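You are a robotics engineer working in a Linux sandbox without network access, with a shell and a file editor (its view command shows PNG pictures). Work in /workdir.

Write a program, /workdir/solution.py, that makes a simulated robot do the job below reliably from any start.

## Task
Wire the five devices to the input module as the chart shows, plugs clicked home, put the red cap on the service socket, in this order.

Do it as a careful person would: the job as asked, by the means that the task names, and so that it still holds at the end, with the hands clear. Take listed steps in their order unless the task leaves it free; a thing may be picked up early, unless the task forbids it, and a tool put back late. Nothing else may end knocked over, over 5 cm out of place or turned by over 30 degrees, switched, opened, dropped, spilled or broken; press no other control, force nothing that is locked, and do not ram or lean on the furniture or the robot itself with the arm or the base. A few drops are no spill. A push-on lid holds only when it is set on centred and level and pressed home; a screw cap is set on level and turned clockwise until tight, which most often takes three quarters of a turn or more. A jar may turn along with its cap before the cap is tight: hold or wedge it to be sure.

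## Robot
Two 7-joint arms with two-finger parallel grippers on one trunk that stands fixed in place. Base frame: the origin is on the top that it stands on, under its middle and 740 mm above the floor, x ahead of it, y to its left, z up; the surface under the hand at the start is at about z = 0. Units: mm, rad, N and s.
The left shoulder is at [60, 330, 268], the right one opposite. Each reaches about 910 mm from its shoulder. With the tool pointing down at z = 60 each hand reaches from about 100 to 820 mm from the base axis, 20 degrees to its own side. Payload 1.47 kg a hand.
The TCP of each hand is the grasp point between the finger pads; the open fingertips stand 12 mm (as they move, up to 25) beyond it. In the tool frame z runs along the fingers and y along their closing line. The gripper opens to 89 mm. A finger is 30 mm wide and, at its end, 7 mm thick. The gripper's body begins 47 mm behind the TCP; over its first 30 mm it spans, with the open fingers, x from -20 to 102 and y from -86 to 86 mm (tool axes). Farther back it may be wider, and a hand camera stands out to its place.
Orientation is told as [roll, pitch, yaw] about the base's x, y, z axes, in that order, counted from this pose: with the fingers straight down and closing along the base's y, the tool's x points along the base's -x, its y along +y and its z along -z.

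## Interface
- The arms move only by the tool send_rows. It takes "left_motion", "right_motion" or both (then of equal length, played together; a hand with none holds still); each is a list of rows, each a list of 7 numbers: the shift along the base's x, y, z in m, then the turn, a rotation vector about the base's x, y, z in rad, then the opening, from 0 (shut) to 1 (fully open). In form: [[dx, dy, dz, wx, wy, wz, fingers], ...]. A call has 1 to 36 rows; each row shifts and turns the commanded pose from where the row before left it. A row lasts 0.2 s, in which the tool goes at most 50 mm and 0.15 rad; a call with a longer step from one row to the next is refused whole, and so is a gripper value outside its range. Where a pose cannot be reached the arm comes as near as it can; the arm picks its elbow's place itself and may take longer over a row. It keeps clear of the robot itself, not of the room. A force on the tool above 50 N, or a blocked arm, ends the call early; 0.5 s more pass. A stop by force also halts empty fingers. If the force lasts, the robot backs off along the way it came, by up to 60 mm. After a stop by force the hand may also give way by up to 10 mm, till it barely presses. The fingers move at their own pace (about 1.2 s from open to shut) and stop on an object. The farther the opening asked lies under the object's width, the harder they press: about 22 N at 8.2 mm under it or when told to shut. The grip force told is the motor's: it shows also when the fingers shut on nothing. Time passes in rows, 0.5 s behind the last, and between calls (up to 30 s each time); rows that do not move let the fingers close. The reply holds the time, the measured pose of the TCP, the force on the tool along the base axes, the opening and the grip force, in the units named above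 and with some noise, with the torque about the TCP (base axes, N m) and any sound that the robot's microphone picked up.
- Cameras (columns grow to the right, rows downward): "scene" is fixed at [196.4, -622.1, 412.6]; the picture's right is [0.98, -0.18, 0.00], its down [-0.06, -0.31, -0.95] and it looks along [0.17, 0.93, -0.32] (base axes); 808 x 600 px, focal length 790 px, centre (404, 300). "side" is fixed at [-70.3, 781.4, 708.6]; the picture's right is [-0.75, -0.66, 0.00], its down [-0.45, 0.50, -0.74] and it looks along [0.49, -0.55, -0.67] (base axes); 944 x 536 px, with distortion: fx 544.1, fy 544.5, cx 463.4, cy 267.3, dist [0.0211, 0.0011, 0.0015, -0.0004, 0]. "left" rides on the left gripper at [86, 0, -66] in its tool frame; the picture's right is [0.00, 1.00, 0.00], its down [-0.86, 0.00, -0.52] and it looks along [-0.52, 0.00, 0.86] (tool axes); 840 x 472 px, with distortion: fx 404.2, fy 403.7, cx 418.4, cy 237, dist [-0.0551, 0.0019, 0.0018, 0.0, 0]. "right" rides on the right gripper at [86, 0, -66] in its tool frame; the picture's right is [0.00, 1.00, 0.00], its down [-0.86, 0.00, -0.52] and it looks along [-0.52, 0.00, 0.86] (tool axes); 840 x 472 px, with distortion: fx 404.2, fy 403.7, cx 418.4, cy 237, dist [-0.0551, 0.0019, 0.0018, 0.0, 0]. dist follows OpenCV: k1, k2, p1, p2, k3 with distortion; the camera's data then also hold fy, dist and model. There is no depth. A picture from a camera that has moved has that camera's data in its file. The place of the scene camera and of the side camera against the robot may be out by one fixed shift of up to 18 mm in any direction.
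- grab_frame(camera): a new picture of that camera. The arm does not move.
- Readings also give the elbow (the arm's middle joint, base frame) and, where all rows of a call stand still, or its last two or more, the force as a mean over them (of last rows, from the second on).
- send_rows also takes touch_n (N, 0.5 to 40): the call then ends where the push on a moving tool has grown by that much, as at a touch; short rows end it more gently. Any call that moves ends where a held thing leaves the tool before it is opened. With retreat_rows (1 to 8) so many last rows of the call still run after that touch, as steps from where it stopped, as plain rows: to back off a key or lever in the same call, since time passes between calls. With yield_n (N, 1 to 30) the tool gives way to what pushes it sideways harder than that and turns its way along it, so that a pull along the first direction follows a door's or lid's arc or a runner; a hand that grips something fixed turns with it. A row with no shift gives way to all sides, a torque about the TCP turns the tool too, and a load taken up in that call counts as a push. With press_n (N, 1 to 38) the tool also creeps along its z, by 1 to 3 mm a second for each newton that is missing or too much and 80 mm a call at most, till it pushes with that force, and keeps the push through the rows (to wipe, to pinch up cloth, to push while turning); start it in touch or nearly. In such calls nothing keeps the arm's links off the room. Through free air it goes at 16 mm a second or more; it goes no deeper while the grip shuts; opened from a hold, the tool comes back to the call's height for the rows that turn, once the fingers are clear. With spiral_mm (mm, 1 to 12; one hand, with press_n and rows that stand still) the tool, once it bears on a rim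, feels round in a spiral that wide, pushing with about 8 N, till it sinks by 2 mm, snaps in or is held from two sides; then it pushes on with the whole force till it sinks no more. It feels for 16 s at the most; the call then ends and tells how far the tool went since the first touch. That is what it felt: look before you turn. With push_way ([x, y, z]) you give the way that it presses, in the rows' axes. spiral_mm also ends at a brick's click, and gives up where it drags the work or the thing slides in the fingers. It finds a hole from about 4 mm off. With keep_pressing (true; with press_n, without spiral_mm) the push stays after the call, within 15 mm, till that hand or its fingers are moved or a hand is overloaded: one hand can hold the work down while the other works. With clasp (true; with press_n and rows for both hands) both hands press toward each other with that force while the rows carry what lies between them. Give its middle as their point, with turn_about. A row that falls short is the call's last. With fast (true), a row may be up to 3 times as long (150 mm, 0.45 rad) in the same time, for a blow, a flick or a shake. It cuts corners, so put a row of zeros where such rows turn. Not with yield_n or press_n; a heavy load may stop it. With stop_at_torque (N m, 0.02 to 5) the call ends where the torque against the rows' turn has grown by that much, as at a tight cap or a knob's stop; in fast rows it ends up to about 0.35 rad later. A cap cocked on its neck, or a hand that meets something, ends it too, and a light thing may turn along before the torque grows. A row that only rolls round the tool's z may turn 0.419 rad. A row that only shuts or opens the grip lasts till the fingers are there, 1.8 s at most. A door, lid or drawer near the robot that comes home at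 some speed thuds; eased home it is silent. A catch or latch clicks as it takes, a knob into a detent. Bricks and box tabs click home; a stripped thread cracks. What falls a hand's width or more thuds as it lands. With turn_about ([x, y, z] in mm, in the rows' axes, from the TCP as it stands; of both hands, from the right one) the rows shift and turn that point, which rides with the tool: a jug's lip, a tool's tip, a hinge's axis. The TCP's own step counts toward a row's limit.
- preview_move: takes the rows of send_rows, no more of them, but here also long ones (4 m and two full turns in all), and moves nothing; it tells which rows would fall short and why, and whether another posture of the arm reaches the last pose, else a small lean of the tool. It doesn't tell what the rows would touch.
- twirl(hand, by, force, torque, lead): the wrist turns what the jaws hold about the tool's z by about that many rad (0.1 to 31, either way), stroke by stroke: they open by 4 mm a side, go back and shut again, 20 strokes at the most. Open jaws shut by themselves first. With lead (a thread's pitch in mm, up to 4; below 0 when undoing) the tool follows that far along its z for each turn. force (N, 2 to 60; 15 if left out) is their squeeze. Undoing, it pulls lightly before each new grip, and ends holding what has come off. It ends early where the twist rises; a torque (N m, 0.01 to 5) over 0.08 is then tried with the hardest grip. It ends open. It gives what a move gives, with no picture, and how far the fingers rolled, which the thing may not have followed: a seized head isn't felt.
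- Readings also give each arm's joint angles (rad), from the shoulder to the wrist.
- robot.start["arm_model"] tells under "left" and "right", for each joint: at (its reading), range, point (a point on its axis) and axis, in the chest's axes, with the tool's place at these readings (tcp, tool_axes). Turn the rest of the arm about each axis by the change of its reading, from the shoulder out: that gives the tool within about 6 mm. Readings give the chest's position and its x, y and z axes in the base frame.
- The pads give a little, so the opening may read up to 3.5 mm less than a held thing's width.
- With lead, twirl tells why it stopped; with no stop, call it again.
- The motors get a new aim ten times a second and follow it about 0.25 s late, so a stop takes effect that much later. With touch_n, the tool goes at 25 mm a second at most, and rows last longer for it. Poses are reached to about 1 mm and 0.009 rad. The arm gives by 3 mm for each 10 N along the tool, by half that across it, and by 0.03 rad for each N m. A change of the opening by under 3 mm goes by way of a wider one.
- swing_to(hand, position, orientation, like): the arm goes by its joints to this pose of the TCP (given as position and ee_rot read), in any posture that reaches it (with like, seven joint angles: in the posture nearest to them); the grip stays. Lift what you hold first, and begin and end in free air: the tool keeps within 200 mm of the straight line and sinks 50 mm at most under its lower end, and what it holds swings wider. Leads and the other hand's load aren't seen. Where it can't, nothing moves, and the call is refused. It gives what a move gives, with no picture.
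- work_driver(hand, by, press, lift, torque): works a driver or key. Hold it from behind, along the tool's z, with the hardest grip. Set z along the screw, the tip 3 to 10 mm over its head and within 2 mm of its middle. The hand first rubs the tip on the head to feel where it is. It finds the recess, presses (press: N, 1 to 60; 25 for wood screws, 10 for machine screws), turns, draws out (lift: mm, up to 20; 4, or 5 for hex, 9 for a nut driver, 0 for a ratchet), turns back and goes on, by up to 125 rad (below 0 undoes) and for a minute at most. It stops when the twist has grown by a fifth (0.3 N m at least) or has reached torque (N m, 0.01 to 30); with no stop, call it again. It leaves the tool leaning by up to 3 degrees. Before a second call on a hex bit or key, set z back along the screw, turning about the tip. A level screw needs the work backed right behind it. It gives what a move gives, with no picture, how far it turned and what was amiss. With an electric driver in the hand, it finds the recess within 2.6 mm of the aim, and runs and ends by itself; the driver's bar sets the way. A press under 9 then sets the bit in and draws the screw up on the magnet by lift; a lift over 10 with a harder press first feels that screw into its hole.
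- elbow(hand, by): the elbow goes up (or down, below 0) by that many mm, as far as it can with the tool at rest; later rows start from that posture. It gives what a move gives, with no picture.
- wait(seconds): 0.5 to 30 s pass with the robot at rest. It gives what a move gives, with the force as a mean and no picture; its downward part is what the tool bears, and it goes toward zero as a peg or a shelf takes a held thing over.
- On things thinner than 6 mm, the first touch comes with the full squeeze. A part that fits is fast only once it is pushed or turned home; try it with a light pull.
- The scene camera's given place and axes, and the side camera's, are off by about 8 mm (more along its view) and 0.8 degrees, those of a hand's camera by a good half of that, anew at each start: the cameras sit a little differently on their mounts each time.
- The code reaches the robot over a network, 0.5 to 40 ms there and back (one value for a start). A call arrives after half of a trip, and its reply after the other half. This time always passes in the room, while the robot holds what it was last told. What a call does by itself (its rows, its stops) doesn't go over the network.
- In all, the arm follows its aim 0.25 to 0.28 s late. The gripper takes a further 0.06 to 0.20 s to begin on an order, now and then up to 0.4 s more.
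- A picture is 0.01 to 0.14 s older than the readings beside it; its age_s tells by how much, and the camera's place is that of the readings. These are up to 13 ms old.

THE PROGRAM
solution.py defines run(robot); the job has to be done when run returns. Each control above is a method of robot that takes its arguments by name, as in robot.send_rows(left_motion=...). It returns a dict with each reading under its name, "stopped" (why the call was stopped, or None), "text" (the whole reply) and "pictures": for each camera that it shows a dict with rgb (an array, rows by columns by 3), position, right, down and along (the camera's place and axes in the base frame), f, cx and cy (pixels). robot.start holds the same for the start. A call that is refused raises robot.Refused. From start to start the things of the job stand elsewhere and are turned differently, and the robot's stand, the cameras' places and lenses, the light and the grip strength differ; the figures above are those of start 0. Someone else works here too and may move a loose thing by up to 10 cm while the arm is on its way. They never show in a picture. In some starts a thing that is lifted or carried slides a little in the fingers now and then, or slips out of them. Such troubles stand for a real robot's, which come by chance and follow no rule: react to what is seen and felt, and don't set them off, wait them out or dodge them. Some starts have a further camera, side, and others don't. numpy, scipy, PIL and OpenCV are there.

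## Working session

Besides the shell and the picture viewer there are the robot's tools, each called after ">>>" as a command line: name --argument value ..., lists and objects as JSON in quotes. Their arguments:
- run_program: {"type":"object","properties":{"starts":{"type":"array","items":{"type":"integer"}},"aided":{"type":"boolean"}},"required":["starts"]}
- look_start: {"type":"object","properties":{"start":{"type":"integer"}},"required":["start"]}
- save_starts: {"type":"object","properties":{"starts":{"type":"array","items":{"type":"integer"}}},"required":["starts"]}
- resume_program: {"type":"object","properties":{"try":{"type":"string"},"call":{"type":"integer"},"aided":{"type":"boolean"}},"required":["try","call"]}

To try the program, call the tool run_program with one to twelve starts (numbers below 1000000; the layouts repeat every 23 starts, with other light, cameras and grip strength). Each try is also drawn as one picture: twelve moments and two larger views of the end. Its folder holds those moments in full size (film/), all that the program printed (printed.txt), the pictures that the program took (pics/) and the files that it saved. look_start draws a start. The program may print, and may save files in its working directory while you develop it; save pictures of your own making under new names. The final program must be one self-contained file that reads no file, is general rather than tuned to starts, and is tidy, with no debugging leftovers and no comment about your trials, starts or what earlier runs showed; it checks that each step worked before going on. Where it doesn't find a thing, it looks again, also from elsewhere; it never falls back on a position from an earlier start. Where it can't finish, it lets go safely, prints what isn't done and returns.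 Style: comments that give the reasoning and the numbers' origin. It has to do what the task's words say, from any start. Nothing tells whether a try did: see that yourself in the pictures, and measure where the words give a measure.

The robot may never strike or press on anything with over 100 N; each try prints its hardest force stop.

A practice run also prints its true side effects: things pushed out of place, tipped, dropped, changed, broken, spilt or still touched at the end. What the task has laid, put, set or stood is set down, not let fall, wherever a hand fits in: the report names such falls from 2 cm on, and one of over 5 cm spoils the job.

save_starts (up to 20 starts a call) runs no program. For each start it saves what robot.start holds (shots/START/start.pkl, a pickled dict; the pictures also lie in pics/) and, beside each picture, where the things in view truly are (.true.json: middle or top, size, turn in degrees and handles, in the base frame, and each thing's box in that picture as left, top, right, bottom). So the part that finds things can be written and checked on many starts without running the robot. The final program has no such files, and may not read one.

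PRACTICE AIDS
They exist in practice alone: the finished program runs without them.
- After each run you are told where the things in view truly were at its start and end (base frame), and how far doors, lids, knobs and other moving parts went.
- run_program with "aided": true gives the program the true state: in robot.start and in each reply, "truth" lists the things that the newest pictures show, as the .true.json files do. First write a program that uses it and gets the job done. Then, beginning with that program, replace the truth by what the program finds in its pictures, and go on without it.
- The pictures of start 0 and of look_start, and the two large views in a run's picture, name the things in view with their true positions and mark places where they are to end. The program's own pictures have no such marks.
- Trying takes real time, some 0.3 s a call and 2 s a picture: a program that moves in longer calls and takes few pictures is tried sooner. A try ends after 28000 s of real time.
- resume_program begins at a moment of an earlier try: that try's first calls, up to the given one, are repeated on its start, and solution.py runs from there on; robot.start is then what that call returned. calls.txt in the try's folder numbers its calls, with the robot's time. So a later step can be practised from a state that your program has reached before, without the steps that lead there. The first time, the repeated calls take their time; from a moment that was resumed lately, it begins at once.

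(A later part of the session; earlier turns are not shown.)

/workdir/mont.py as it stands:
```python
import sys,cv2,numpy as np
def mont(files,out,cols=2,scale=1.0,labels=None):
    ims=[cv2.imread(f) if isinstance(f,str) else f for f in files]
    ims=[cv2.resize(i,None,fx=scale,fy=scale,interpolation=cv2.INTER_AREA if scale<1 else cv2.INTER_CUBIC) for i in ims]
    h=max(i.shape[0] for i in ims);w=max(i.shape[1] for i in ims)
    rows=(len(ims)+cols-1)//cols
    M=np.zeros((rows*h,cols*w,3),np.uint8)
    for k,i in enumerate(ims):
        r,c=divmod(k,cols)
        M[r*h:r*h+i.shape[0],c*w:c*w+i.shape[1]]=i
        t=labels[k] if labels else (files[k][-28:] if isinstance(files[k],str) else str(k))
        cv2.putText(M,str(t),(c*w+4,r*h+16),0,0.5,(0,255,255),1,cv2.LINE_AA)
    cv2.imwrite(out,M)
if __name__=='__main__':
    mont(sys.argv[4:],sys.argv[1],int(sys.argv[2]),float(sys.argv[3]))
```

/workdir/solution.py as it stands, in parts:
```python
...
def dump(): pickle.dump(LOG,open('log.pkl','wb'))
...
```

```bash
cd /workdir; cat > pp.py <<'E'
import sys,re
t=open(sys.argv[1]).read()
t=re.sub(r'\n\s+err',' err',t);t=re.sub(r'stop None \[\] \S+','',t);t=re.sub(r' +',' ',t)
print('\n'.join(l[:200] for l in t.split('\n') if not l.startswith('pic') and not l.startswith("[('")))
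E
python3 pp.py runs/005_start1/printed.txt; python3 mont.py v/a.png 3 0.7 $(ls runs/005_start1/pics/*left.png | grep -v 000_ )
```

```text
right t 2.5 p [ 328.9 -300.5 298. ] rot [0.0, 0.0, -0.002] f [0. 1.1 1. ] m [-0.01, 0.01, -0.04] open 89.2 0.1 err [-1.1 -0.5 -2. ] [ 0. 0. -0.002]
left t 4.2 p [328.4 296.9 249.7] rot [0.0, -0.002, 0.0] f [-0.9 -0.6 0. ] m [-0.02, -0.02, 0.02] open 88.7 0.2 err [-1.6 -3.1 -0.3] [ 0. -0.002 0. ]
left t 5.3 p [328.6 296.9 249.8] rot [0.0, -0.002, 0.0] f [ 0.8 -0.4 -0.5] m [-0.04, -0.01, -0.01] open 88.7 0.1 err [-1.4 -3.1 -0.2] [ 0. -0.002 0. ]
left t 7.3 p [360.6 296.9 107. ] rot [0.002, -0.14, 0.33] f [0.3 0.4 1.1] m [-0.02, -0.02, -0.01] open 31.4 0.0 err [ 1. -1.9 -0.1] [ 0.002 0. -0.001]
left t 8.6 p [360.9 297.9 40.6] rot [0.002, -0.14, 0.33] f [ 0.4 -1.1 -0.6] m [0.02, 0.03, 0.0] open 31.4 0.0 err [ 1.3 -0.9 -1.5] [ 0.002 0. -0.001]
left t 9.7 p [359.2 299.7 42.4] rot [0.002, -0.14, 0.33] f [ 0.3 0.3 -0.1] m [-0.01, -0.02, -0.01] open 31.4 0.1 err [ 0.9 -0. -1.1] [ 0.002 0. -0.001]
left t 10.9 p [358.7 298.6 42.4] rot [0.002, -0.14, 0.33] f [0.3 0.7 0.3] m [0.02, -0.02, 0.0] open 31.4 0.0 err [-0.1 -0.2 -0.8] [ 0.002 0. -0.001]
left t 12.4 p [358.5 297.5 28.4] rot [0.002, -0.14, 0.33] f [-0.1 0.6 0.3] m [-0.01, 0.01, 0.01] open 31.4 0.1 err [-0.3 -1.3 0.2] [ 0.002 0. -0.001]
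left t 14.5 p [358.4 297.5 28.3] rot [0.002, -0.14, 0.33] f [ 0.3 -0.1 -0.4] m [-0.01, -0.02, 0.0] open 15.6 27.7 err [-0.4 -1.3 0.1] [ 0.002 0. -0.001]
left t 16.1 p [358.4 297.7 64. ] rot [0.002, -0.14, 0.33] f [-0.7 -0.3 0. ] m [0.0, -0.01, 0.01] open 15.6 27.5 err [-0.4 -1.1 0.8] [ 0.002 0. -0.001]
nose [-33.56125207 0.84290725 25.7367706 ]
left t 18.2 p [367.1 198.9 68. ] rot [-0.003, -0.14, -0.002] f [ 0.5 0.3 -0.6] m [0.02, -0.02, 0.03] open 15.6 27.9 err [-1.1 0.2 1.2] [-0.003 -0. -0.002]
left t 19.8 p [388.6 199.4 67.4] rot [-0.003, -0.14, -0.002] f [0.6 0. 0.9] m [0.05, -0.02, -0.02] open 15.6 27.7 err [-0.6 0.7 0.6] [-0.003 -0. -0.002]
left t 20.9 p [388.5 199.3 66.3] rot [-0.003, -0.14, -0.002] f [0.6 0.1 0.1] m [-0.02, -0.03, 0.01] open 15.6 27.6 err [-1.3 1.4 0.1] [-0.003 -0. -0.002]
left t 22.0 p [390. 198.3 66. ] rot [-0.003, -0.14, -0.002] f [-0.7 -0.5 -0.3] m [-0.02, -0.02, 0.0] open 15.6 27.6 err [-0.5 1. -0.7] [-0.003 -0. -0.002]
left t 23.2 p [392.2 197.8 65.9] rot [-0.003, -0.14, -0.002] f [-0.8 0.2 0.4] m [-0.04, 0.02, 0.02] open 15.6 27.7 err [-0.3 0.5 -0.8] [-0.003 -0. -0.002]
left t 24.3 p [393.7 198.5 66.5] rot [-0.003, -0.138, -0.002] f [-1.1 0.9 -2. ] m [-0.02, 0.06, 0.02] open 15.6 28.0 err [-0.8 1.2 -0.2] [-0.003 0.002 -0.002]
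left t 25.4 p [394.5 199.4 65.5] rot [0.002, -0.134, 0.003] f [-2.8 3.7 -2. ] m [0.06, 0.14, 0.16] open 15.6 27.7 err [-2. 2.1 -1.2] [0.002 0.006 0.003]
left t 26.6 p [396.2 199.4 65.7] rot [0.002, -0.131, 0.003] f [-3.2 4.2 -2.3] m [0.09, 0.15, 0.13] open 15.6 28.1 err [-2.3 2.1 -1. ] [0.002 0.009 0.003]
left t 27.7 p [398.2 199.5 65.7] rot [0.002, -0.131, 0.003] f [-4.9 5. -1.5] m [0.1, 0.16, 0.13] open 15.6 28.2 err [-2.3 2.2 -1. ] [0.002 0.009 0.003]
left t 28.8 p [398.9 199.2 65.5] rot [0.004, -0.133, 0.005] f [-7.6 5.7 1.9] m [0.12, 0.03, 0.17] open 15.6 28.1 err [-3.6 1.9 -1.2] [0.004 0.007 0.006]
left t 29.9 p [399.8 199.5 65.8] rot [0.004, -0.129, 0.002] f [-10.2 5.7 1.3] m [0.12, 0.13, 0.17] open 15.6 27.5 err [-4.7 2.2 -0.9] [0.004 0.011 0.003]
left t 31.1 p [402.9 199.4 65.6] rot [0.004, -0.131, 0.003] f [-9.8 4.8 3.9] m [0.13, 0.05, 0.15] open 15.6 27.6 
 ['heard: snap'] err [-3.6 2.1 -1.1] [0.004 0.009 0.004]
left t 32.2 p [404.2 199.5 65.5] rot [0.004, -0.129, 0.002] f [-9.9 5.2 1. ] m [0.09, 0.15, 0.16] open 15.6 28.0 err [-4.3 2.2 -1.2] [0.004 0.011 0.003]
left t 33.3 p [404.6 199.5 65.5] rot [0.003, -0.128, 0.0] f [-13.9 5.3 3.2] m [0.15, 0.19, 0.16] open 15.6 27.9 err [-5.9 2.2 -1.2] [0.003 0.012 0. ]
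left t 34.5 p [404.6 199.6 65.4] rot [0.002, -0.131, 0.0] f [-4.6 3.2 -3. ] m [0.08, 0.18, 0.09] open 15.6 27.6 err [-2.9 2.3 -1.3] [0.002 0.009 0. ]
left t 35.6 p [404.5 199.6 65.4] rot [0.002, -0.131, 0.0] f [-4.2 3.1 -3. ] m [0.03, 0.13, 0.09] open 15.6 28.1 err [-2. 2.3 -1.3] [0.002 0.009 0. ]
left t 37.8 p [404.5 199.6 65.4] rot [0.002, -0.131, 0.002] f [-0.1 -0.3 0.4] m [0.03, -0.03, -0.01] open 26.3 0.0 err [-2. 2.3 -1.3] [0.002 0.009 0.002]
left t 38.9 p [392. 197.2 97.1] rot [0.003, -0.14, 0.0] f [-0.4 -0.1 -0.7] m [0.0, -0.01, -0.01] open 26.3 0.1 err [-0.3 -0.1 0.6] [ 0.003 -0. 0. ]
left t 40.6 p [331.2 199.5 202.2] rot [0.002, 0.264, 0.004] f [ 0.2 -0.2 0.4] m [0.03, 0.02, 0.02] open 26.3 0.0 err [ 1.2 -0.5 2.2] [0.002 0.002 0.003]
left t 41.8 p [331.2 199.4 202.2] rot [0.002, 0.264, 0.002] f [ 0.4 0.3 -0.1] m [0.01, -0.01, -0.01] open 26.3 0.1 err [ 1.2 -0.6 2.2] [0.002 0.002 0.001]
left t 44.0 p [332.4 379. 107. ] rot [-0.002, -0.138, 0.576] f [-0.1 -0.7 -0.4] m [-0.01, -0.01, -0.02] open 32.6 0.1 err [ 0.1 -0.3 -0.1] [-0.003 0. -0. ]
left t 45.3 p [333.1 379.4 41.9] rot [-0.002, -0.138, 0.574] f [ 0.9 -0.5 0.1] m [0.0, -0.02, 0.01] open 32.6 0.1 err [ 0.8 0.1 -0.2] [-0.003 0. -0.002]
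left t 46.4 p [332.3 378.9 41.6] rot [-0.002, -0.138, 0.574] f [-0.7 0.1 -0.3] m [-0.01, -0.03, 0.03] open 32.6 0.1 err [ 0.7 -0.3 -0.6] [-0.003 0. -0.002]
left t 47.5 p [331.3 379.9 41.8] rot [-0.002, -0.138, 0.574] f [-0.4 0.4 0.1] m [0.01, -0.01, -0.02] open 32.6 0.1 err [-0.3 0.2 -0.9] [-0.003 0. -0.002]
left t 49.1 p [330.3 379.3 27.8] rot [-0.002, -0.138, 0.574] f [ 0.8 -0.2 -0.2] m [-0.03, -0.02, 0.01] open 32.6 0.1 err [-1.3 -0.4 0.1] [-0.003 0. -0.002]
left t 51.2 p [330.3 379.3 27.8] rot [-0.002, -0.138, 0.574] f [0.2 0.4 0.3] m [0.01, 0.0, 0.0] open 15.2 28.4 err [-1.3 -0.4 0.1] [-0.003 0. -0.002]
left t 52.8 p [332.2 380. 61.7] rot [-0.002, -0.138, 0.574] f [ 0.5 -0.1 -0.8] m [0.0, 0.03, 0.01] open 15.2 28.3 err [ 0.6 0.3 -1. ] [-0.003 0. -0.002]
nose [-33.83095875 -0.96783152 25.19536499]
left t 55.1 p [368.2 403.3 62.1] rot [-0.527, -0.136, 0.005] f [-0.3 0.1 -0.5] m [0.0, -0.01, 0.05] open 15.2 28.0 err [-0.3 0.4 -0.3] [-0.003 0.004 0.005]
left t 56.7 p [389. 402.9 62.9] rot [-0.523, -0.143, 0.002] f [ 0.3 -0.5 -0.9] m [-0.04, -0.03, 0.03] open 15.2 27.8 err [-0.5 -0. 0.5] [ 0.001 -0.003 0.002]
left t 57.8 p [389.9 403.1 62.9] rot [-0.523, -0.143, 0.002] f [0.8 0. 0.8] m [0.0, 0.0, 0.03] open 15.2 27.8 err [-0.2 0.1 1. ] [ 0.001 -0.003 0.002]
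left t 58.9 p [390. 402. 62.6] rot [-0.523, -0.143, 0.002] f [-0.7 -0.9 0.1] m [0.04, -0.01, 0.0] open 15.2 28.0 err [ 0.3 -0.8 1.1] [ 0.001 -0.003 0.002]
left t 60.1 p [391.2 401.4 62.8] rot [-0.523, -0.143, 0.002] f [-0.7 0.4 0.4] m [-0.01, 0.0, 0.02] open 15.2 27.8 err [-0.5 -1.4 1.3] [ 0.001 -0.003 0.002]
left t 61.2 p [393.2 401.7 62.5] rot [-0.523, -0.143, 0.002] f [ 0.1 -0.1 1.1] m [0.01, 0.0, -0.02] open 15.2 27.2 err [-0.5 -1.1 1. ] [ 0.001 -0.003 0.002]
left t 62.3 p [394.9 402.1 62. ] rot [-0.524, -0.138, 0.002] f [-2.4 0.2 -2. ] m [0.02, 0.1, 0.02] open 15.2 27.9 err [-0.8 -0.7 0.5] [-0. 0.002 0.002]
left t 63.5 p [395.9 402.3 62.2] rot [-0.524, -0.138, 0.0] f [-2.9 -1. -2.4] m [0.05, 0.12, -0.04] open 15.2 27.7 err [-1.8 -0.5 0.7] [-0. 0.002 -0. ]
left t 64.6 p [398.1 402.3 61.9] rot [-0.524, -0.136, -0.003] f [-5.8 1.2 -0.1] m [0.01, 0.05, -0.08] open 15.2 28.0 err [-1.6 -0.5 0.4] [-0. 0.004 -0.003]
left t 65.7 p [399. 402.6 62. ] rot [-0.524, -0.134, -0.005] f [-7.6 0.7 0.7] m [0.0, 0.1, -0.05] open 15.2 28.0 err [-2.7 -0.2 0.5] [-0. 0.006 -0.005]
left t 66.8 p [400.1 402.4 62.3] rot [-0.523, -0.131, -0.006] f [-14.5 1.4 3.1] m [-0.01, 0.09, -0.06] open 15.2 27.9 err [-3.6 -0.4 0.8] [ 0.001 0.009 -0.006]
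left t 68.0 p [402.2 402.4 62.1] rot [-0.523, -0.131, -0.006] f [-11.7 0.7 3.3] m [0.0, 0.16, -0.07] open 15.2 27.7 err [-3.5 -0.4 0.6] [ 0.001 0.009 -0.006]
left t 69.1 p [403.6 402.3 62.2] rot [-0.524, -0.131, -0.007] f [-11.8 0. 1.8] m [-0.04, 0.15, -0.09] open 15.2 28.3 
 ['heard: snap'] err [-4.1 -0.5 0.7] [-0. 0.009 -0.007]
left t 70.2 p [404.4 402.1 62.2] rot [-0.524, -0.127, -0.006] f [-15.4 1.8 3.2] m [-0.02, 0.11, -0.03] open 15.2 27.7 err [-5.3 -0.7 0.7] [-0. 0.013 -0.006]
left t 71.4 p [404.3 402.1 62. ] rot [-0.524, -0.133, -0.004] f [-11.7 -0.5 3.2] m [0.01, 0.13, -0.01] open 15.2 27.7 err [-2.4 -0.7 0.5] [-0. 0.007 -0.004]
left t 72.5 p [404.3 402.1 62. ] rot [-0.523, -0.134, -0.003] f [-6. -1.5 -0.1] m [0.01, 0.12, 0.0] open 15.2 27.9 err [-1.4 -0.7 0.5] [ 0.001 0.006 -0.003]
left t 74.7 p [404.3 402. 62. ] rot [-0.524, -0.133, -0.004] f [ 0.5 0.3 -0.3] m [-0.01, 0.0, 0.0] open 27.3 0.0 err [-1.4 -0.8 0.5] [-0. 0.007 -0.004]
left t 75.8 p [389.7 418.5 85. ] rot [-0.522, -0.141, -0.003] f [ 0.1 0.5 -0.4] m [0.04, -0.03, -0.01] open 27.3 0.1 err [-2.4 0.7 -2.2] [ 0.002 -0.001 -0.003]
left t 77.9 p [331.2 388.9 200.7] rot [-0.002, 0.26, 0.0] f [0.4 1.1 0. ] m [0.02, 0.0, -0.02] open 27.3 0.1 err [ 1.2 -1.1 0.7] [-0.002 -0.002 0.001]
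```

View /workdir/v/a.png

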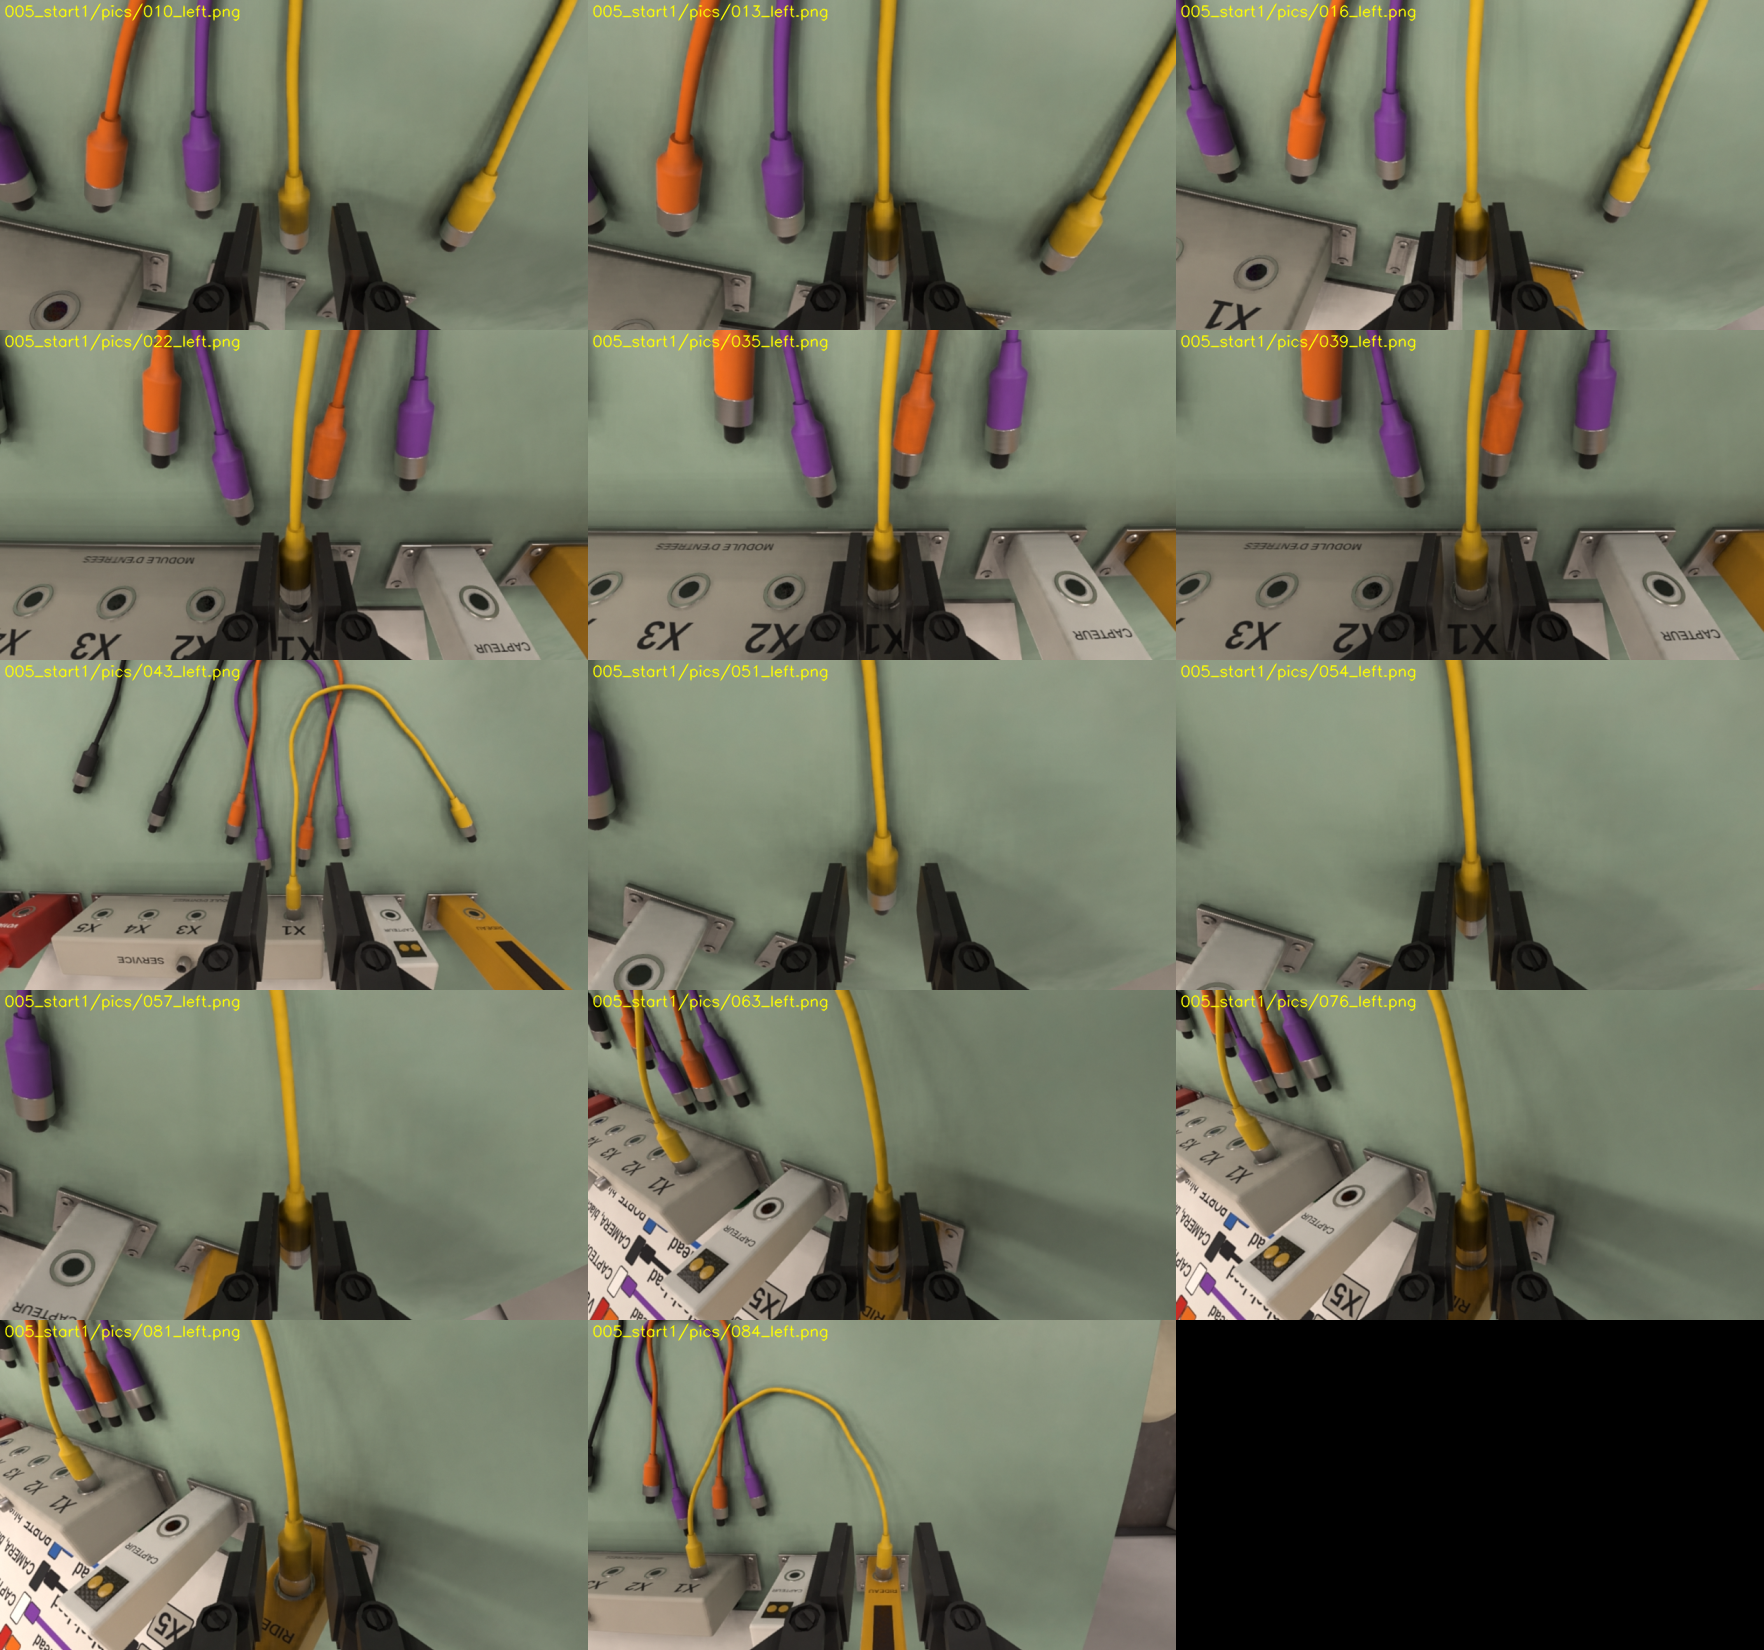

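```bash
cd /workdir; cat > aided.py <<'E'
import time, pickle, functools
import numpy as np, cv2
from scipy.spatial.transform import Rotation as Rot
np.set_printoptions(precision=1,suppress=True,linewidth=200)
R0=np.diag([-1.,1,-1]);UP=np.array([0,0,1.])
def ori(tilt=0,yaw=0,roll=0):
    return (Rot.from_euler('z',yaw,degrees=True)*Rot.from_euler('x',roll,degrees=True)*Rot.from_euler('y',-tilt,degrees=True)).as_matrix()@R0
LOG=[]
class Hand:
    def __init__(s,robot,name):
        s.r=robot;s.n=name;s.note(robot.start);s.gap=88.7
    def note(s,o):
        s.o=o;n=s.n
        s.p=np.array(o[n+'_position'],float);s.R=Rot.from_euler('xyz',o[n+'_ee_rot']).as_matrix()@R0
        s.opening=o[n+'_opening'];s.f=np.array(o[n+'_wrist_force'])
    def go(s,*way,gap=None,step=45,still=1,**k):
        if gap is not None:s.gap=gap
        g=s.gap/88.7;p,R=s.p,s.R;rows=[]
        for q,Q in way:
            Q=R if Q is None else Q
            d=np.array(q,float)-p;w=Rot.from_matrix(Q@R.T).as_rotvec()
            n=int(max(1,np.ceil(np.linalg.norm(d)/step),np.ceil(np.linalg.norm(w)/0.14)))
            rows+=[[*(d/n/1000),*(w/n),g]]*n;p,R=p+d,Q
        rows+=[[0]*6+[g]]*still
        while rows:
            o=s.r.send_rows(**{s.n+'_motion':[[float(x) for x in r] for r in rows[:36]]},**k);s.note(o);rows=rows[36:]
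            ex=[l for l in o['text'].split('\n') if not l.startswith(('left_','right_','clock','chest','left joints','right joints'))]
            print(' ',s.n[0],o['clock'],s.p,'e',s.p-p,'f',s.f,'o',s.opening,o['stopped'] or '',ex or '')
            if o['stopped']:break
        return o
    def pic(s,tag):
        o=s.r.grab_frame(camera=s.n);c=dict(o['pictures'][s.n]);c['rgb']=cv2.imencode('.png',c['rgb'])[1]
        T=[t for t in o['truth']]
        LOG.append(dict(hand=s.n,p=s.p,R=s.R,opening=s.opening,cam=c,tag=tag,truth=T))
        return T
def P(t):
    y=np.radians(t['yaw']+90);return np.array(t['centre'],float),np.array([np.cos(y),np.sin(y),0])
SOCK={'yellow':(290,100),'orange':(50,-190),'purple':(200,0),'black':(-50,-270),'blue':(-100,-350)}
def curve(a,da,b,db,L=350):
    t=np.linspace(0,1,40)[:,None]
    for k in range(10,300,5):
        c=(1-t)**3*a+3*(1-t)**2*t*(a-k*da)+3*(1-t)*t*t*(b-k*db)+t**3*b
        if np.linalg.norm(np.diff(c,axis=0),axis=1).sum()>L:break
    return c
def plan(loose,Y):
    X=np.array([1.,0]);keys=sorted(loose)
    @functools.cache
    def cab(c,i0,i1):
        e=[]
        for i,f in enumerate((i0,i1)):
            if f:e+=[np.array([384.,Y+SOCK[c][i]]),X]
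            else:p,a=loose[c,i];e+=[p[:2]-28*a[:2],a[:2]]
        return np.vstack([curve(*e)]+[[[x,Y+SOCK[c][i]] for x in (395,405,415)] for i,f in enumerate((i0,i1)) if f])
    @functools.cache
    def pen(k,c,i0,i1):
        p,a=loose[k];q=cab(c,i0,i1)-p[:2]
        u=q@a[:2];v=q@[-a[1],a[0]]
        d=np.hypot(np.maximum(0,np.maximum(u-25,-35-u)),v).min()
        return max(0,45-d)**2/100
    @functools.cache
    def best(rem):
        if not rem:return 0,()
        out=[]
        for k in rem:
            c=sum(pen(k,o,(o,0) not in rem,(o,1) not in rem) for o in SOCK if o!=k[0])
            b=best(rem-{k});out.append((c*(1+.03*len(rem))+b[0]+(0.01*len(rem)*list(SOCK).index(k[0])),(k,)+b[1]))
        return min(out)
    return best(frozenset(keys))
def run(robot):
    try: main(robot)
    finally: pickle.dump(LOG,open('log.pkl','wb'))
def main(robot):
    H={n:Hand(robot,n) for n in ('left','right')}
    T=robot.start['truth'];Y=[t for t in T if t['name']=='service socket'][0]['centre'][1]
    park={'left':[280,520,290],'right':[280,-520,290]}
    cur=[None]
    def use(n):
        o='left' if n=='right' else 'right'
        if cur[0]!=n:
            H[o].go(([H[o].p[0],H[o].p[1],max(H[o].p[2],260)],None),(park[o],ori()));H[n].go(([300,H[n].p[1],280],None))
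        cur[0]=n;return H[n]
    for n,y in (('right',min(Y-150,-50)),('left',max(Y+50,150))):
        h=use(n)
        for p,R in (([290,y,190],ori(8)),([330,y-50,105],ori(20,-25)),([330,y+50,105],ori(20,25)),([330,y,90],ori(30)),([340,y,180],ori(-15))):
            h.go((p,R),gap=88.7 ,still=2);T=h.pic('cal')
    tilt=8;done=set()
    for it in range(13):
        loose={}
        for c in SOCK:
            ps=sorted([P(t) for t in T if t['name']==c+' plug'],key=lambda q:-q[0][1])
            fr=[i for i in (0,1) if not any(abs(q[0]-[412.5,Y+SOCK[c][i],46]).max()<3 for q in ps)]
            ps=[q for q in ps if not (q[0][0]>409 and q[0][2]>40)]
            for i,q in zip(fr,ps):loose[c,i]=q
        if not loose:break
        cost,order=plan(loose,Y);k=order[0];p,a=loose[k];ys=Y+SOCK[k[0]][k[1]]
        print('PLAN',round(cost,1),order[:4],p,a)
        m=(p[1]+ys)/2
        h=use(cur[0] if abs(m)<60 else 'left' if m>0 else 'right')
        def near(T,p):return min([t for t in T if t['name']==k[0]+' plug'],key=lambda t:np.linalg.norm(np.array(t['centre'])-p))
        h.go(([p[0]-10,p[1],170],ori(-18)),gap=28,still=2);T=h.pic('over');t=near(T,p);p,a=P(t);yaw=t['yaw']+90
        print('PICK',k,p,yaw,t['tilt'])
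        R=ori(tilt,yaw);g=p-4*a;g[2]=7.5
        tz=1.2+15*np.sin(np.radians(tilt))+24*np.cos(np.radians(tilt))
        q=g-(tz-7.5)/np.cos(np.radians(tilt))*R[:,2]
        h.go((q+UP*80,R),(q+UP*22,R),still=2);T=h.pic('hover');p2=P(near(T,p))[0]
        if np.linalg.norm(p2-p)>2:print('MOVED',p2);h.go((h.p+UP*100,None));continue
        h.go((q,R),step=8,touch_n=6,still=0)
        h.go(gap=0,still=1);nose=h.R.T@(g+32.5*a-h.p);h.pic('grasp')
        R=ori(tilt,0,-30 if ys>Y+250 else 0);S=np.array([430,ys,46]);e=S-R@nose
        up=h.p+UP*68
        h.go((up,None),([min(up[0],365),up[1],up[2]],ori(tilt)),([365,e[1],up[2]],R),(e-[20,0,0],R),step=25,still=2);T=h.pic('carried')
        t=near(T,S-[48,0,0]);print('INHAND',h.R.T@(P(t)[0]-h.p),'exp',nose-h.R.T@[28.5,0,0],t['yaw']+90,t['tilt'])
        if h.opening<10:print('LOST');h.go((h.p+[-30,0,100],None),gap=28);continue
        h.go((e-[4,0,0],R),step=8);h.pic('pre')
        o=h.go((e+[18,0,0],R),step=4,touch_n=22)
        h.go((h.p+h.f/2.4,None),still=1)
        h.go(gap=25)
        h.go((h.p-R[:,2]*35+[-5,0,0],None),([330,ys,170],ori(-18)),still=2);T=h.pic('after')
        t=near(T,S-[17,0,0]);print('RESULT',t['centre'],t['yaw']+90,t['tilt'])
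    h=use('right');h.go(([330,Y-300,230],ori(-22)),gap=88,still=2);h.pic('end')
    h.go(([330,min(Y-50,100),260],ori(-22)),still=2);h.pic('end')
E
cp aided.py solution.py
```

```text
(no output)
```

>>> run_program --starts '[0,1,10,17]' --aided true

```text
start 0: the program ran to its end; ended at 175 s after 166 calls; force stops 0; side effects: none; picture: runs/006_start0/film.png
truly, at the start (base frame, mm): yellow lead middle [182.0, 536.0, 3.0]; yellow plug middle [307.0, 546.0, 8.0], turned -106.0 degrees; yellow plug middle [282.0, 461.0, 8.0], turned -106.0 degrees; orange lead middle [260.0, 314.0, 4.0]; orange plug middle [380.0, 350.0, 8.0], turned -89.0 degrees; orange plug middle [373.0, 271.0, 8.0], turned -93.0 degrees; purple lead middle [260.0, 340.0, 3.0]; purple plug middle [362.0, 401.0, 8.0], turned -80.0 degrees; purple plug middle [390.0, 316.0, 8.0], turned -85.0 degrees; black lead middle [155.0, 177.0, 3.0]; black plug middle [272.0, 221.0, 8.0], turned -90.0 degrees; black plug middle [272.0, 134.0, 8.0], turned -90.0 degrees; blue lead middle [248.0, -7.0, 3.0]; blue plug middle [372.0, 5.0, 8.0], turned -105.0 degrees; blue plug middle [349.0, -80.0, 8.0], turned -105.0 degrees; service socket middle [452.0, 250.0, 90.0], turned -90.0 degrees
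truly, at the end (base frame, mm): yellow lead middle [263.0, 553.0, 13.0]; yellow plug middle [413.0, 540.0, 45.0], turned -89.0 degrees; yellow plug middle [290.0, 444.0, 8.0], turned -129.0 degrees; orange lead middle [260.0, 314.0, 4.0]; orange plug middle [380.0, 350.0, 8.0], turned -89.0 degrees; orange plug middle [373.0, 271.0, 8.0], turned -93.0 degrees; purple lead middle [260.0, 340.0, 3.0]; purple plug middle [362.0, 401.0, 8.0], turned -80.0 degrees; purple plug middle [390.0, 316.0, 8.0], turned -85.0 degrees; black lead middle [155.0, 177.0, 3.0]; black plug middle [272.0, 221.0, 8.0], turned -90.0 degrees; black plug middle [272.0, 134.0, 8.0], turned -90.0 degrees; blue lead middle [248.0, -7.0, 3.0]; blue plug middle [372.0, 5.0, 8.0], turned -105.0 degrees; blue plug middle [349.0, -80.0, 8.0], turned -105.0 degrees; service socket middle [452.0, 250.0, 90.0], turned -90.0 degrees
y; short by 8.0 mm and 0.0 rad)"]
  l 142.6 [265.3 222.7 118.4] e [0. 0. 0.] f [0.3 0.2 0.4] o 0.1  
  l 145.7 [365.3 202.9 153.9] e [0.1 1.2 0.5] f [-0.4 -1.2  0.1] o 0.1  
INHAND [112.9  18.8 131.2] exp [ -1.2  -1.7 108.6] 0.0 90
LOST
  l 147.2 [333.5 203.  255.5] e [-1.8  0.1  1.6] f [0.1 0.4 0.3] o 28.0  
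PLAN 9.0 (('black', 0), ('blue', 0), ('blue', 1), ('black', 1)) [272. 221.   8.] [1. 0. 0.]
  l 148.9 [263.3 219.3 168.5] e [ 1.3 -1.7 -1.5] f [ 0.8 -0.5 -0.1] o 28.0  
PICK ('black', 0) [272. 221.   8.] 0.0 90
  l 150.3 [264.6 220.3 118.4] e [-0.7 -0.7 69.3] f [ 0.1 -0.7 -0.1] o 28.0  ["left hand out of reach, approached as far as the arm can: row 4 (row 4: the arm would meet the robot's body; short by 12.0 mm and 0.087 rad)"]
  l 151.1 [264.7 220.  117.6] e [-0.6 -1.  90.5] f [-0.4 -0.4 -0.5] o 28.0  ["left hand out of reach, approached as far as the arm can: row 1 (row 1: the arm would meet the robot's body; short by 7.0 mm and 0.0 rad)"]
  l 152.4 [264.6 220.  117.6] e [-0.1  0.   0. ] f [ 0.5 -1.2  0.9] o 0.0  
  l 155.6 [366.2 200.3 152.4] e [ 1.4  1.3 -0.2] f [-0.2 -0.5 -1.1] o 0.0  
INHAND [112.9  20.  130.4] exp [ -1.7   1.  108. ] 0.0 90
LOST
  l 157.0 [335.7 200.6 251.7] e [-0.5  0.3 -0.7] f [-0.4  0.7 -1.2] o 27.9  
PLAN 9.0 (('black', 0), ('blue', 0), ('blue', 1), ('black', 1)) [272. 221.   8.] [1. 0. 0.]
  l 158.8 [260.2 221.  172.1] e [-1.8  0.   2.1] f [-0.3 -0.7 -0.4] o 27.9  
PICK ('black', 0) [272. 221.   8.] 0.0 90
  l 160.2 [266.6 220.4 118.6] e [ 1.3 -0.6 69.5] f [-0.3  0.8 -0.4] o 27.9  ["left hand out of reach, approached as far as the arm can: row 4 (row 4: the arm would meet the robot's body; short by 13.0 mm and 0.087 rad)"]
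  l 161.0 [266.4 220.5 117.4] e [ 1.1 -0.5 90.3] f [ 0.2 -0.9 -0.5] o 27.9  ["left hand out of reach, approached as far as the arm can: row 1 (row 1: the arm would meet the robot's body; short by 7.0 mm and 0.0 rad)"]
  l 162.3 [266.3 220.5 117.4] e [-0.1  0.   0. ] f [-0.3  0.   0. ] o 0.4  
  l 165.5 [366.3 198.3 152.1] e [-0.7 -0.4 -0.6] f [-0.4 -0.8 -0.5] o 0.4  
INHAND [112.7  21.5 130.4] exp [  0.5   1.1 107.9] 0.0 90
LOST
  l 166.9 [336.2 197.9 252.9] e [-0.1 -0.4  0.8] f [-0.4 -0.3 -0.7] o 28.0  
  l 169.6 [277.6 520.  289.4] e [-2.4  0.  -0.6] f [-0.6  0.3 -0.7] o 28.0  
  r 170.6 [ 299.9 -520.   280.1] e [-0.1 -0.4  0.1] f [0.4 0.1 1.2] o 88.7  
  r 173.7 [326.7 -51.2 229.6] e [-3.3 -1.2 -0.4] f [ 1.1 -0.6  1.1] o 88.7  
  r 175.5 [330.6 100.7 259.2] e [ 0.6  0.7 -0.8] f [0.  0.  0.2] o 88.7

start 1: the program ran to its end; ended at 277 s after 229 calls; force stops 0; side effects: none; picture: runs/006_start1/film.png
truly, at the start (base frame, mm): yellow lead middle [241.0, 303.0, 3.0]; yellow plug middle [337.0, 384.0, 8.0], turned -71.0 degrees; yellow plug middle [366.0, 301.0, 8.0], turned -71.0 degrees; orange lead middle [236.0, 200.0, 6.0]; orange plug middle [363.0, 212.0, 8.0], turned -98.0 degrees; orange plug middle [337.0, 139.0, 8.0], turned -107.0 degrees; purple lead middle [247.0, 193.0, 3.0]; purple plug middle [351.0, 253.0, 8.0], turned -81.0 degrees; purple plug middle [375.0, 167.0, 8.0], turned -86.0 degrees; black lead middle [201.0, 77.0, 3.0]; black plug middle [325.0, 59.0, 8.0], turned -117.0 degrees; black plug middle [283.0, -15.0, 8.0], turned -121.0 degrees; blue lead middle [242.0, -196.0, 3.0]; blue plug middle [358.0, -150.0, 8.0], turned -89.0 degrees; blue plug middle [360.0, -238.0, 8.0], turned -89.0 degrees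; service socket middle [452.0, 100.0, 90.0], turned -90.0 degrees
truly, at the end (base frame, mm): yellow lead middle [307.0, 293.0, 20.0]; yellow plug middle [413.0, 390.0, 45.0], turned -90.0 degrees; yellow plug middle [411.0, 200.0, 44.0], turned -91.0 degrees; orange lead middle [313.0, 35.0, 24.0]; orange plug middle [412.0, 150.0, 45.0], turned -90.0 degrees; orange plug middle [412.0, -90.0, 45.0], turned -90.0 degrees; purple lead middle [303.0, 70.0, 14.0]; purple plug middle [335.0, 196.0, 8.0], turned -19.0 degrees; purple plug middle [412.0, 100.0, 44.0], turned -90.0 degrees; black lead middle [310.0, -59.0, 21.0]; black plug middle [412.0, 50.0, 45.0], turned -90.0 degrees; black plug middle [411.0, -170.0, 44.0], turned -90.0 degrees; blue lead middle [313.0, -128.0, 25.0]; blue plug middle [406.0, -1.0, 48.0], turned -87.0 degrees; blue plug middle [412.0, -250.0, 45.0], turned -90.0 degrees; service socket middle [452.0, 100.0, 90.0], turned -90.0 degrees
[391.9  -2.4  64.8] e [ 0.2 -2.3 -0.8] f [ 0.1  0.9 -0.7] o 15.4  
  r 252.2 [398.7   0.6  67.8] e [-15.    0.7   2.2] f [-2.6 -1.9  4.4] o 15.4 stopped in row 7 (right hand): the force on the tool changed by as much as was asked; the commanded pose now lies on the row's line, as far along as the tool got ["stopped in row 7 (right hand): the force on the tool changed by as much as was asked; the commanded pose now lies on the row's line, as far along as the tool got"]
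  r 253.1 [397.8   0.2  68. ] e [ 0.2  0.4 -1.6] f [0.3 0.4 0.1] o 15.4  
  r 254.2 [397.5  -0.1  67.6] e [-0.3 -0.3 -0.4] f [0.1 0.9 0.2] o 24.8  
  r 256.1 [330.   -2.5 170.2] e [ 0.  -2.5  0.2] f [-0.2 -1.3 -0.1] o 24.8  
RESULT [386.0, 7.0, 12.0] 40.0 75
PLAN 26.3 (('blue', 0), ('purple', 0)) [386.   7.  12.] [0.8 0.6 0. ]
  r 257.6 [377.2   8.  170.2] e [1.2 1.  0.2] f [ 0.4 -0.6 -0.9] o 27.9  
PICK ('blue', 0) [386.   7.  12.] 40.0 75
  r 260.1 [380.4   2.4  49.8] e [-0.4 -0.3  0.7] f [-0.4  0.1  0.1] o 27.9  
  r 261.9 [380.1   3.4  26.8] e [-0.7  0.7 -0.3] f [-1.2  0.2  0.9] o 27.9 stopped in row 3 (right hand): the force on the tool changed by as much as was asked; the commanded pose now lies on the row's line, as far along as the tool got ["stopped in row 3 (right hand): the force on the tool changed by as much as was asked; the commanded pose now lies on the row's line, as far along as the tool got"]
  r 263.2 [380.2   3.4  27. ] e [0.1 0.  0.2] f [-0.4  1.   1.4] o 14.8  
  r 266.4 [376.2   0.8  66.4] e [ 1.5 -0.1  1. ] f [ 0.  -0.1 -0.3] o 14.8  
INHAND [-4.4  0.2 17.2] exp [-4.  -1.  20.2] 3.0 79
  r 267.6 [389.6   1.3  65.1] e [-1.1  0.4 -0.3] f [-1.2  0.1 -0.1] o 14.8  
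  r 269.4 [399.7   0.1  65.9] e [-13.   -0.8   0.5] f [ 3.2 -1.7  1.2] o 14.8 stopped in row 6 (right hand): the force on the tool changed by as much as was asked; the commanded pose now lies on the row's line, as far along as the tool got ["stopped in row 6 (right hand): the force on the tool changed by as much as was asked; the commanded pose now lies on the row's line, as far along as the tool got"]
  r 270.4 [399.7   0.1  66.1] e [-1.3  0.7 -0.3] f [ 2.6 -1.8 -0.3] o 14.8  
  r 271.3 [399.3   0.6  66. ] e [-0.4  0.5 -0.1] f [-0.2 -0.7 -0.7] o 24.9  
  r 273.2 [329.5   0.5 168. ] e [-0.5  0.5 -2. ] f [0.1 0.  0.3] o 24.9  
RESULT [406.0, -1.0, 48.0] 3.0 85
  r 275.2 [ 330.7 -197.4  228.4] e [ 0.7  2.6 -1.6] f [0.  0.2 0.1] o 88.5  
  r 277.4 [331.1  48.6 260.6] e [ 1.1 -1.4  0.6] f [-0.1 -1.  -0.4] o 88.5

start 10: the program ran to its end; ended at 243 s after 204 calls; force stops 2, the hardest at 50 N; side effects: none; picture: runs/006_start10/film.png
truly, at the start (base frame, mm): yellow lead middle [149.0, 148.0, 3.0]; yellow plug middle [260.0, 205.0, 8.0], turned -84.0 degrees; yellow plug middle [270.0, 117.0, 8.0], turned -84.0 degrees; orange lead middle [212.0, -56.0, 3.0]; orange plug middle [313.0, 17.0, 8.0], turned -75.0 degrees; orange plug middle [337.0, -67.0, 8.0], turned -76.0 degrees; purple lead middle [259.0, 162.0, 7.0]; purple plug middle [380.0, 188.0, 8.0], turned -101.0 degrees; purple plug middle [363.0, 101.0, 8.0], turned -101.0 degrees; black lead middle [229.0, -88.0, 4.0]; black plug middle [362.0, -125.0, 8.0], turned -119.0 degrees; black plug middle [284.0, -188.0, 8.0], turned -125.0 degrees; blue lead middle [260.0, -301.0, 3.0]; blue plug middle [375.0, -253.0, 8.0], turned -88.0 degrees; blue plug middle [379.0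, -340.0, 8.0], turned -88.0 degrees; service socket middle [452.0, 0.0, 90.0], turned -90.0 degrees
truly, at the end (base frame, mm): yellow lead middle [263.0, 259.0, 12.0]; yellow plug middle [413.0, 290.0, 45.0], turned -90.0 degrees; yellow plug middle [276.0, 107.0, 8.0], turned -157.0 degrees; orange lead middle [316.0, -61.0, 23.0]; orange plug middle [412.0, 50.0, 45.0], turned -90.0 degrees; orange plug middle [412.0, -190.0, 44.0], turned -90.0 degrees; purple lead middle [307.0, 98.0, 26.0]; purple plug middle [412.0, 200.0, 45.0], turned -91.0 degrees; purple plug middle [412.0, 0.0, 45.0], turned -90.0 degrees; black lead middle [329.0, -126.0, 28.0]; black plug middle [410.0, -242.0, 11.0], turned -145.0 degrees; black plug middle [412.0, -50.0, 45.0], turned -90.0 degrees; blue lead middle [316.0, -226.0, 26.0]; blue plug middle [412.0, -100.0, 46.0], turned -89.0 degrees; blue plug middle [412.0, -350.0, 45.0], turned -90.0 degrees; service socket middle [452.0, 0.0, 90.0], turned -90.0 degrees
was asked; the commanded pose now lies on the row's line, as far along as the tool got ['stops so far: 1, the hardest at 50 N', "stopped in row 1 (right hand): the force on the tool changed by as much as was asked; the commanded pose now lies on the row's line, as far along as the tool got"]
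  r 221.9 [ 408.1 -236.4   93.1] e [ 0.2  0.9 -0.1] f [ 0.3 -0.5  0.5] o 0.1  ['stops so far: 1, the hardest at 50 N']
  r 225.8 [ 376.2 -268.9  131.7] e [-0.1 -0.1 -0.1] f [-0.2  0.  -0.2] o 0.1  ['stops so far: 1, the hardest at 50 N']
INHAND [-17.   26.4 124.3] exp [ 6.8 -1.1 85.7] -55.0 77
LOST
  r 227.2 [ 345.4 -268.5  232.7] e [-0.8  0.4  1. ] f [-0.4  0.9  0.5] o 28.2  ['stops so far: 1, the hardest at 50 N']
PLAN 23.7 (('black', 1), ('yellow', 1)) [ 410. -242.   11.] [ 0.6 -0.8  0. ]
  r 229.0 [ 400.7 -242.7  169. ] e [ 0.7 -0.7 -1. ] f [-0.3 -0.3 -0.2] o 28.2  ['stops so far: 1, the hardest at 50 N']
PICK ('black', 1) [ 410. -242.   11.] -55.0 77
  r 231.6 [ 406.6 -236.3   93.7] e [ 0.5  0.2 44.6] f [-0.1 -1.9  2.6] o 28.2 stopped in row 10 (right hand): the force on the tool passed its limit at 50 N (the readings are from after the stop); the commanded pose is now the measured one ['stops so far: 2, the hardest at 50 N', 'stopped in row 10 (right hand): the force on the tool passed its limit at 50 N (the readings are from after the stop); the commanded pose is now the measured one']
  r 232.7 [ 406.2 -235.8   93.4] e [ 0.1  0.7 66.3] f [ 0.5  0.5 -0.1] o 28.2 stopped in row 2 (right hand): the force on the tool changed by as much as was asked; the commanded pose now lies on the row's line, as far along as the tool got ['stops so far: 2, the hardest at 50 N', "stopped in row 2 (right hand): the force on the tool changed by as much as was asked; the commanded pose now lies on the row's line, as far along as the tool got"]
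  r 234.0 [ 406.2 -236.    93.6] e [ 0.  -0.2  0.2] f [ 0.1 -0.1 -0.5] o 0.0  ['stops so far: 2, the hardest at 50 N']
  r 237.8 [ 374.3 -269.9  131.8] e [-0.1  0.5 -0.3] f [0.  0.9 0.1] o 0.0  ['stops so far: 2, the hardest at 50 N']
INHAND [-19.1  27.7 124.6] exp [ 5.   0.3 86.4] -55.0 77
LOST
  r 239.3 [ 343.5 -269.9  232.6] e [-0.8  0.   0.8] f [ 0.7 -0.1 -0.4] o 28.1  ['stops so far: 2, the hardest at 50 N']
  r 241.0 [ 331.  -300.6  230. ] e [ 1.  -0.6  0. ] f [ 0.   0.2 -0.2] o 88.4  ['stops so far: 2, the hardest at 50 N']
  r 243.3 [329.3 -49.4 260.5] e [-0.7  0.6  0.5] f [0.  0.2 0.4] o 88.4  ['stops so far: 2, the hardest at 50 N']

start 17: the program ran to its end; ended at 168 s after 204 calls; force stops 0; side effects: none; picture: runs/006_start17/film.png
truly, at the start (base frame, mm): yellow lead middle [253.0, 369.0, 3.0]; yellow plug middle [338.0, 442.0, 8.0], turned -78.0 degrees; yellow plug middle [389.0, 365.0, 8.0], turned -77.0 degrees; orange lead middle [255.0, 220.0, 3.0]; orange plug middle [373.0, 259.0, 8.0], turned -92.0 degrees; orange plug middle [371.0, 171.0, 8.0], turned -93.0 degrees; purple lead middle [255.0, 356.0, 4.0]; purple plug middle [382.0, 399.0, 8.0], turned -87.0 degrees; purple plug middle [361.0, 309.0, 8.0], turned -86.0 degrees; black lead middle [239.0, 190.0, 6.0]; black plug middle [359.0, 225.0, 8.0], turned -92.0 degrees; black plug middle [354.0, 145.0, 8.0], turned -95.0 degrees; blue lead middle [244.0, 109.0, 3.0]; blue plug middle [364.0, 72.0, 8.0], turned -128.0 degrees; blue plug middle [310.0, 3.0, 8.0], turned -128.0 degrees; service socket middle [452.0, 250.0, 90.0], turned -90.0 degrees
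truly, at the end (base frame, mm): yellow lead middle [291.0, 457.0, 14.0]; yellow plug middle [413.0, 540.0, 45.0], turned -90.0 degrees; yellow plug middle [390.0, 368.0, 8.0], turned -98.0 degrees; orange lead middle [255.0, 220.0, 3.0]; orange plug middle [373.0, 259.0, 8.0], turned -92.0 degrees; orange plug middle [371.0, 171.0, 8.0], turned -93.0 degrees; purple lead middle [256.0, 360.0, 5.0]; purple plug middle [383.0, 398.0, 8.0], turned -88.0 degrees; purple plug middle [361.0, 309.0, 8.0], turned -86.0 degrees; black lead middle [239.0, 189.0, 4.0]; black plug middle [359.0, 225.0, 8.0], turned -92.0 degrees; black plug middle [353.0, 143.0, 8.0], turned -91.0 degrees; blue lead middle [254.0, 43.0, 3.0]; blue plug middle [368.0, 72.0, 8.0], turned -103.0 degrees; blue plug middle [373.0, 1.0, 8.0], turned -90.0 degrees; service socket middle [452.0, 250.0, 90.0], turned -90.0 degrees
 1: the arm would meet the robot's body; short by 22.0 mm and 0.0 rad)"]
INHAND [  0.1   9.3 128.8] exp [  0.2   9.3 129.3] 0.0 90
LOST
  l 157.0 [360.4  -6.8 136.3] e [  30.    0. -100.] f [-0.5  0.1 -0.3] o 28.0  ["left hand out of reach, approached as far as the arm can: row 1 (row 1: the arm would meet the robot's body; short by 35.0 mm and 0.0 rad)"]
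PLAN 30.8 (('blue', 1), ('black', 1), ('blue', 0), ('yellow', 1)) [373.   1.   8.] [1. 0. 0.]
  l 157.8 [360.3  -6.8 136.3] e [ -2.7  -7.8 -33.7] f [-0.3  0.2 -0.5] o 28.0  ["left hand out of reach, approached as far as the arm can: row 1 (row 1: the arm would meet the robot's body; short by 12.0 mm and 0.14 rad)"]
PICK ('blue', 1) [373.   1.   8.] 0.0 90
  l 158.7 [360.3  -6.8 136.3] e [-6.  -7.8 87.2] f [ 0.1  0.2 -0.1] o 28.0  ["left hand out of reach, approached as far as the arm can: row 1 (row 1: the arm would meet the robot's body; short by 31.0 mm and 0.122 rad)"]
  l 159.5 [360.4  -6.8 136.3] e [ -5.9  -7.8 109.2] f [-0.2 -0.3  0.5] o 28.0  ["left hand out of reach, approached as far as the arm can: row 1 (row 1: the arm would meet the robot's body; short by 7.0 mm and 0.0 rad)"]
  l 160.8 [360.4  -6.8 136.2] e [ 0.   0.  -0.1] f [-0.1 -0.3  0.5] o 0.0  
  l 161.6 [360.4  -6.8 136.2] e [ -3.4 105.7 -36.4] f [-0.5  1.4  0.4] o 0.0  ["left hand out of reach, approached as far as the arm can: row 1 (row 1: the arm would meet the robot's body; short by 22.0 mm and 0.0 rad)"]
INHAND [  0.1   9.6 128.7] exp [  0.1   9.6 129.2] 0.0 90
LOST
  l 162.9 [360.4  -6.8 136.2] e [  30.    0. -100.] f [ 0.2 -1.2 -0.7] o 27.7  ["left hand out of reach, approached as far as the arm can: row 1 (row 1: the arm would meet the robot's body; short by 35.0 mm and 0.0 rad)"]
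  l 163.6 [360.4  -6.8 136.2] e [  80.4 -526.8 -153.8] f [-0.5 -0.1  0.2] o 27.7  ["left hand out of reach, approached as far as the arm can: row 1 (row 1: the arm would meet the robot's body; short by 41.0 mm and 0.0 rad)"]
  r 164.6 [ 299.8 -517.7  280. ] e [-0.2  1.1  0. ] f [ 0.4 -1.2 -0.3] o 88.8  
  r 167.2 [ 324.8 -119.6  236.5] e [ -5.2 -69.6   6.5] f [-1.1 -7.5  1.1] o 88.4  ['right hand out of reach, approached as far as the arm can: row 10 (row 10: the arm would meet the other arm; short by 26.0 mm and 0.017 rad)']
  r 168.0 [ 324.9 -119.3  236.7] e [  -5.1 -219.3  -23.3] f [-1.  -6.1  1.5] o 88.4  ['right hand out of reach, approached as far as the arm can: row 1 (row 1: the arm would meet the other arm; short by 43.0 mm and 0.017 rad)']
```

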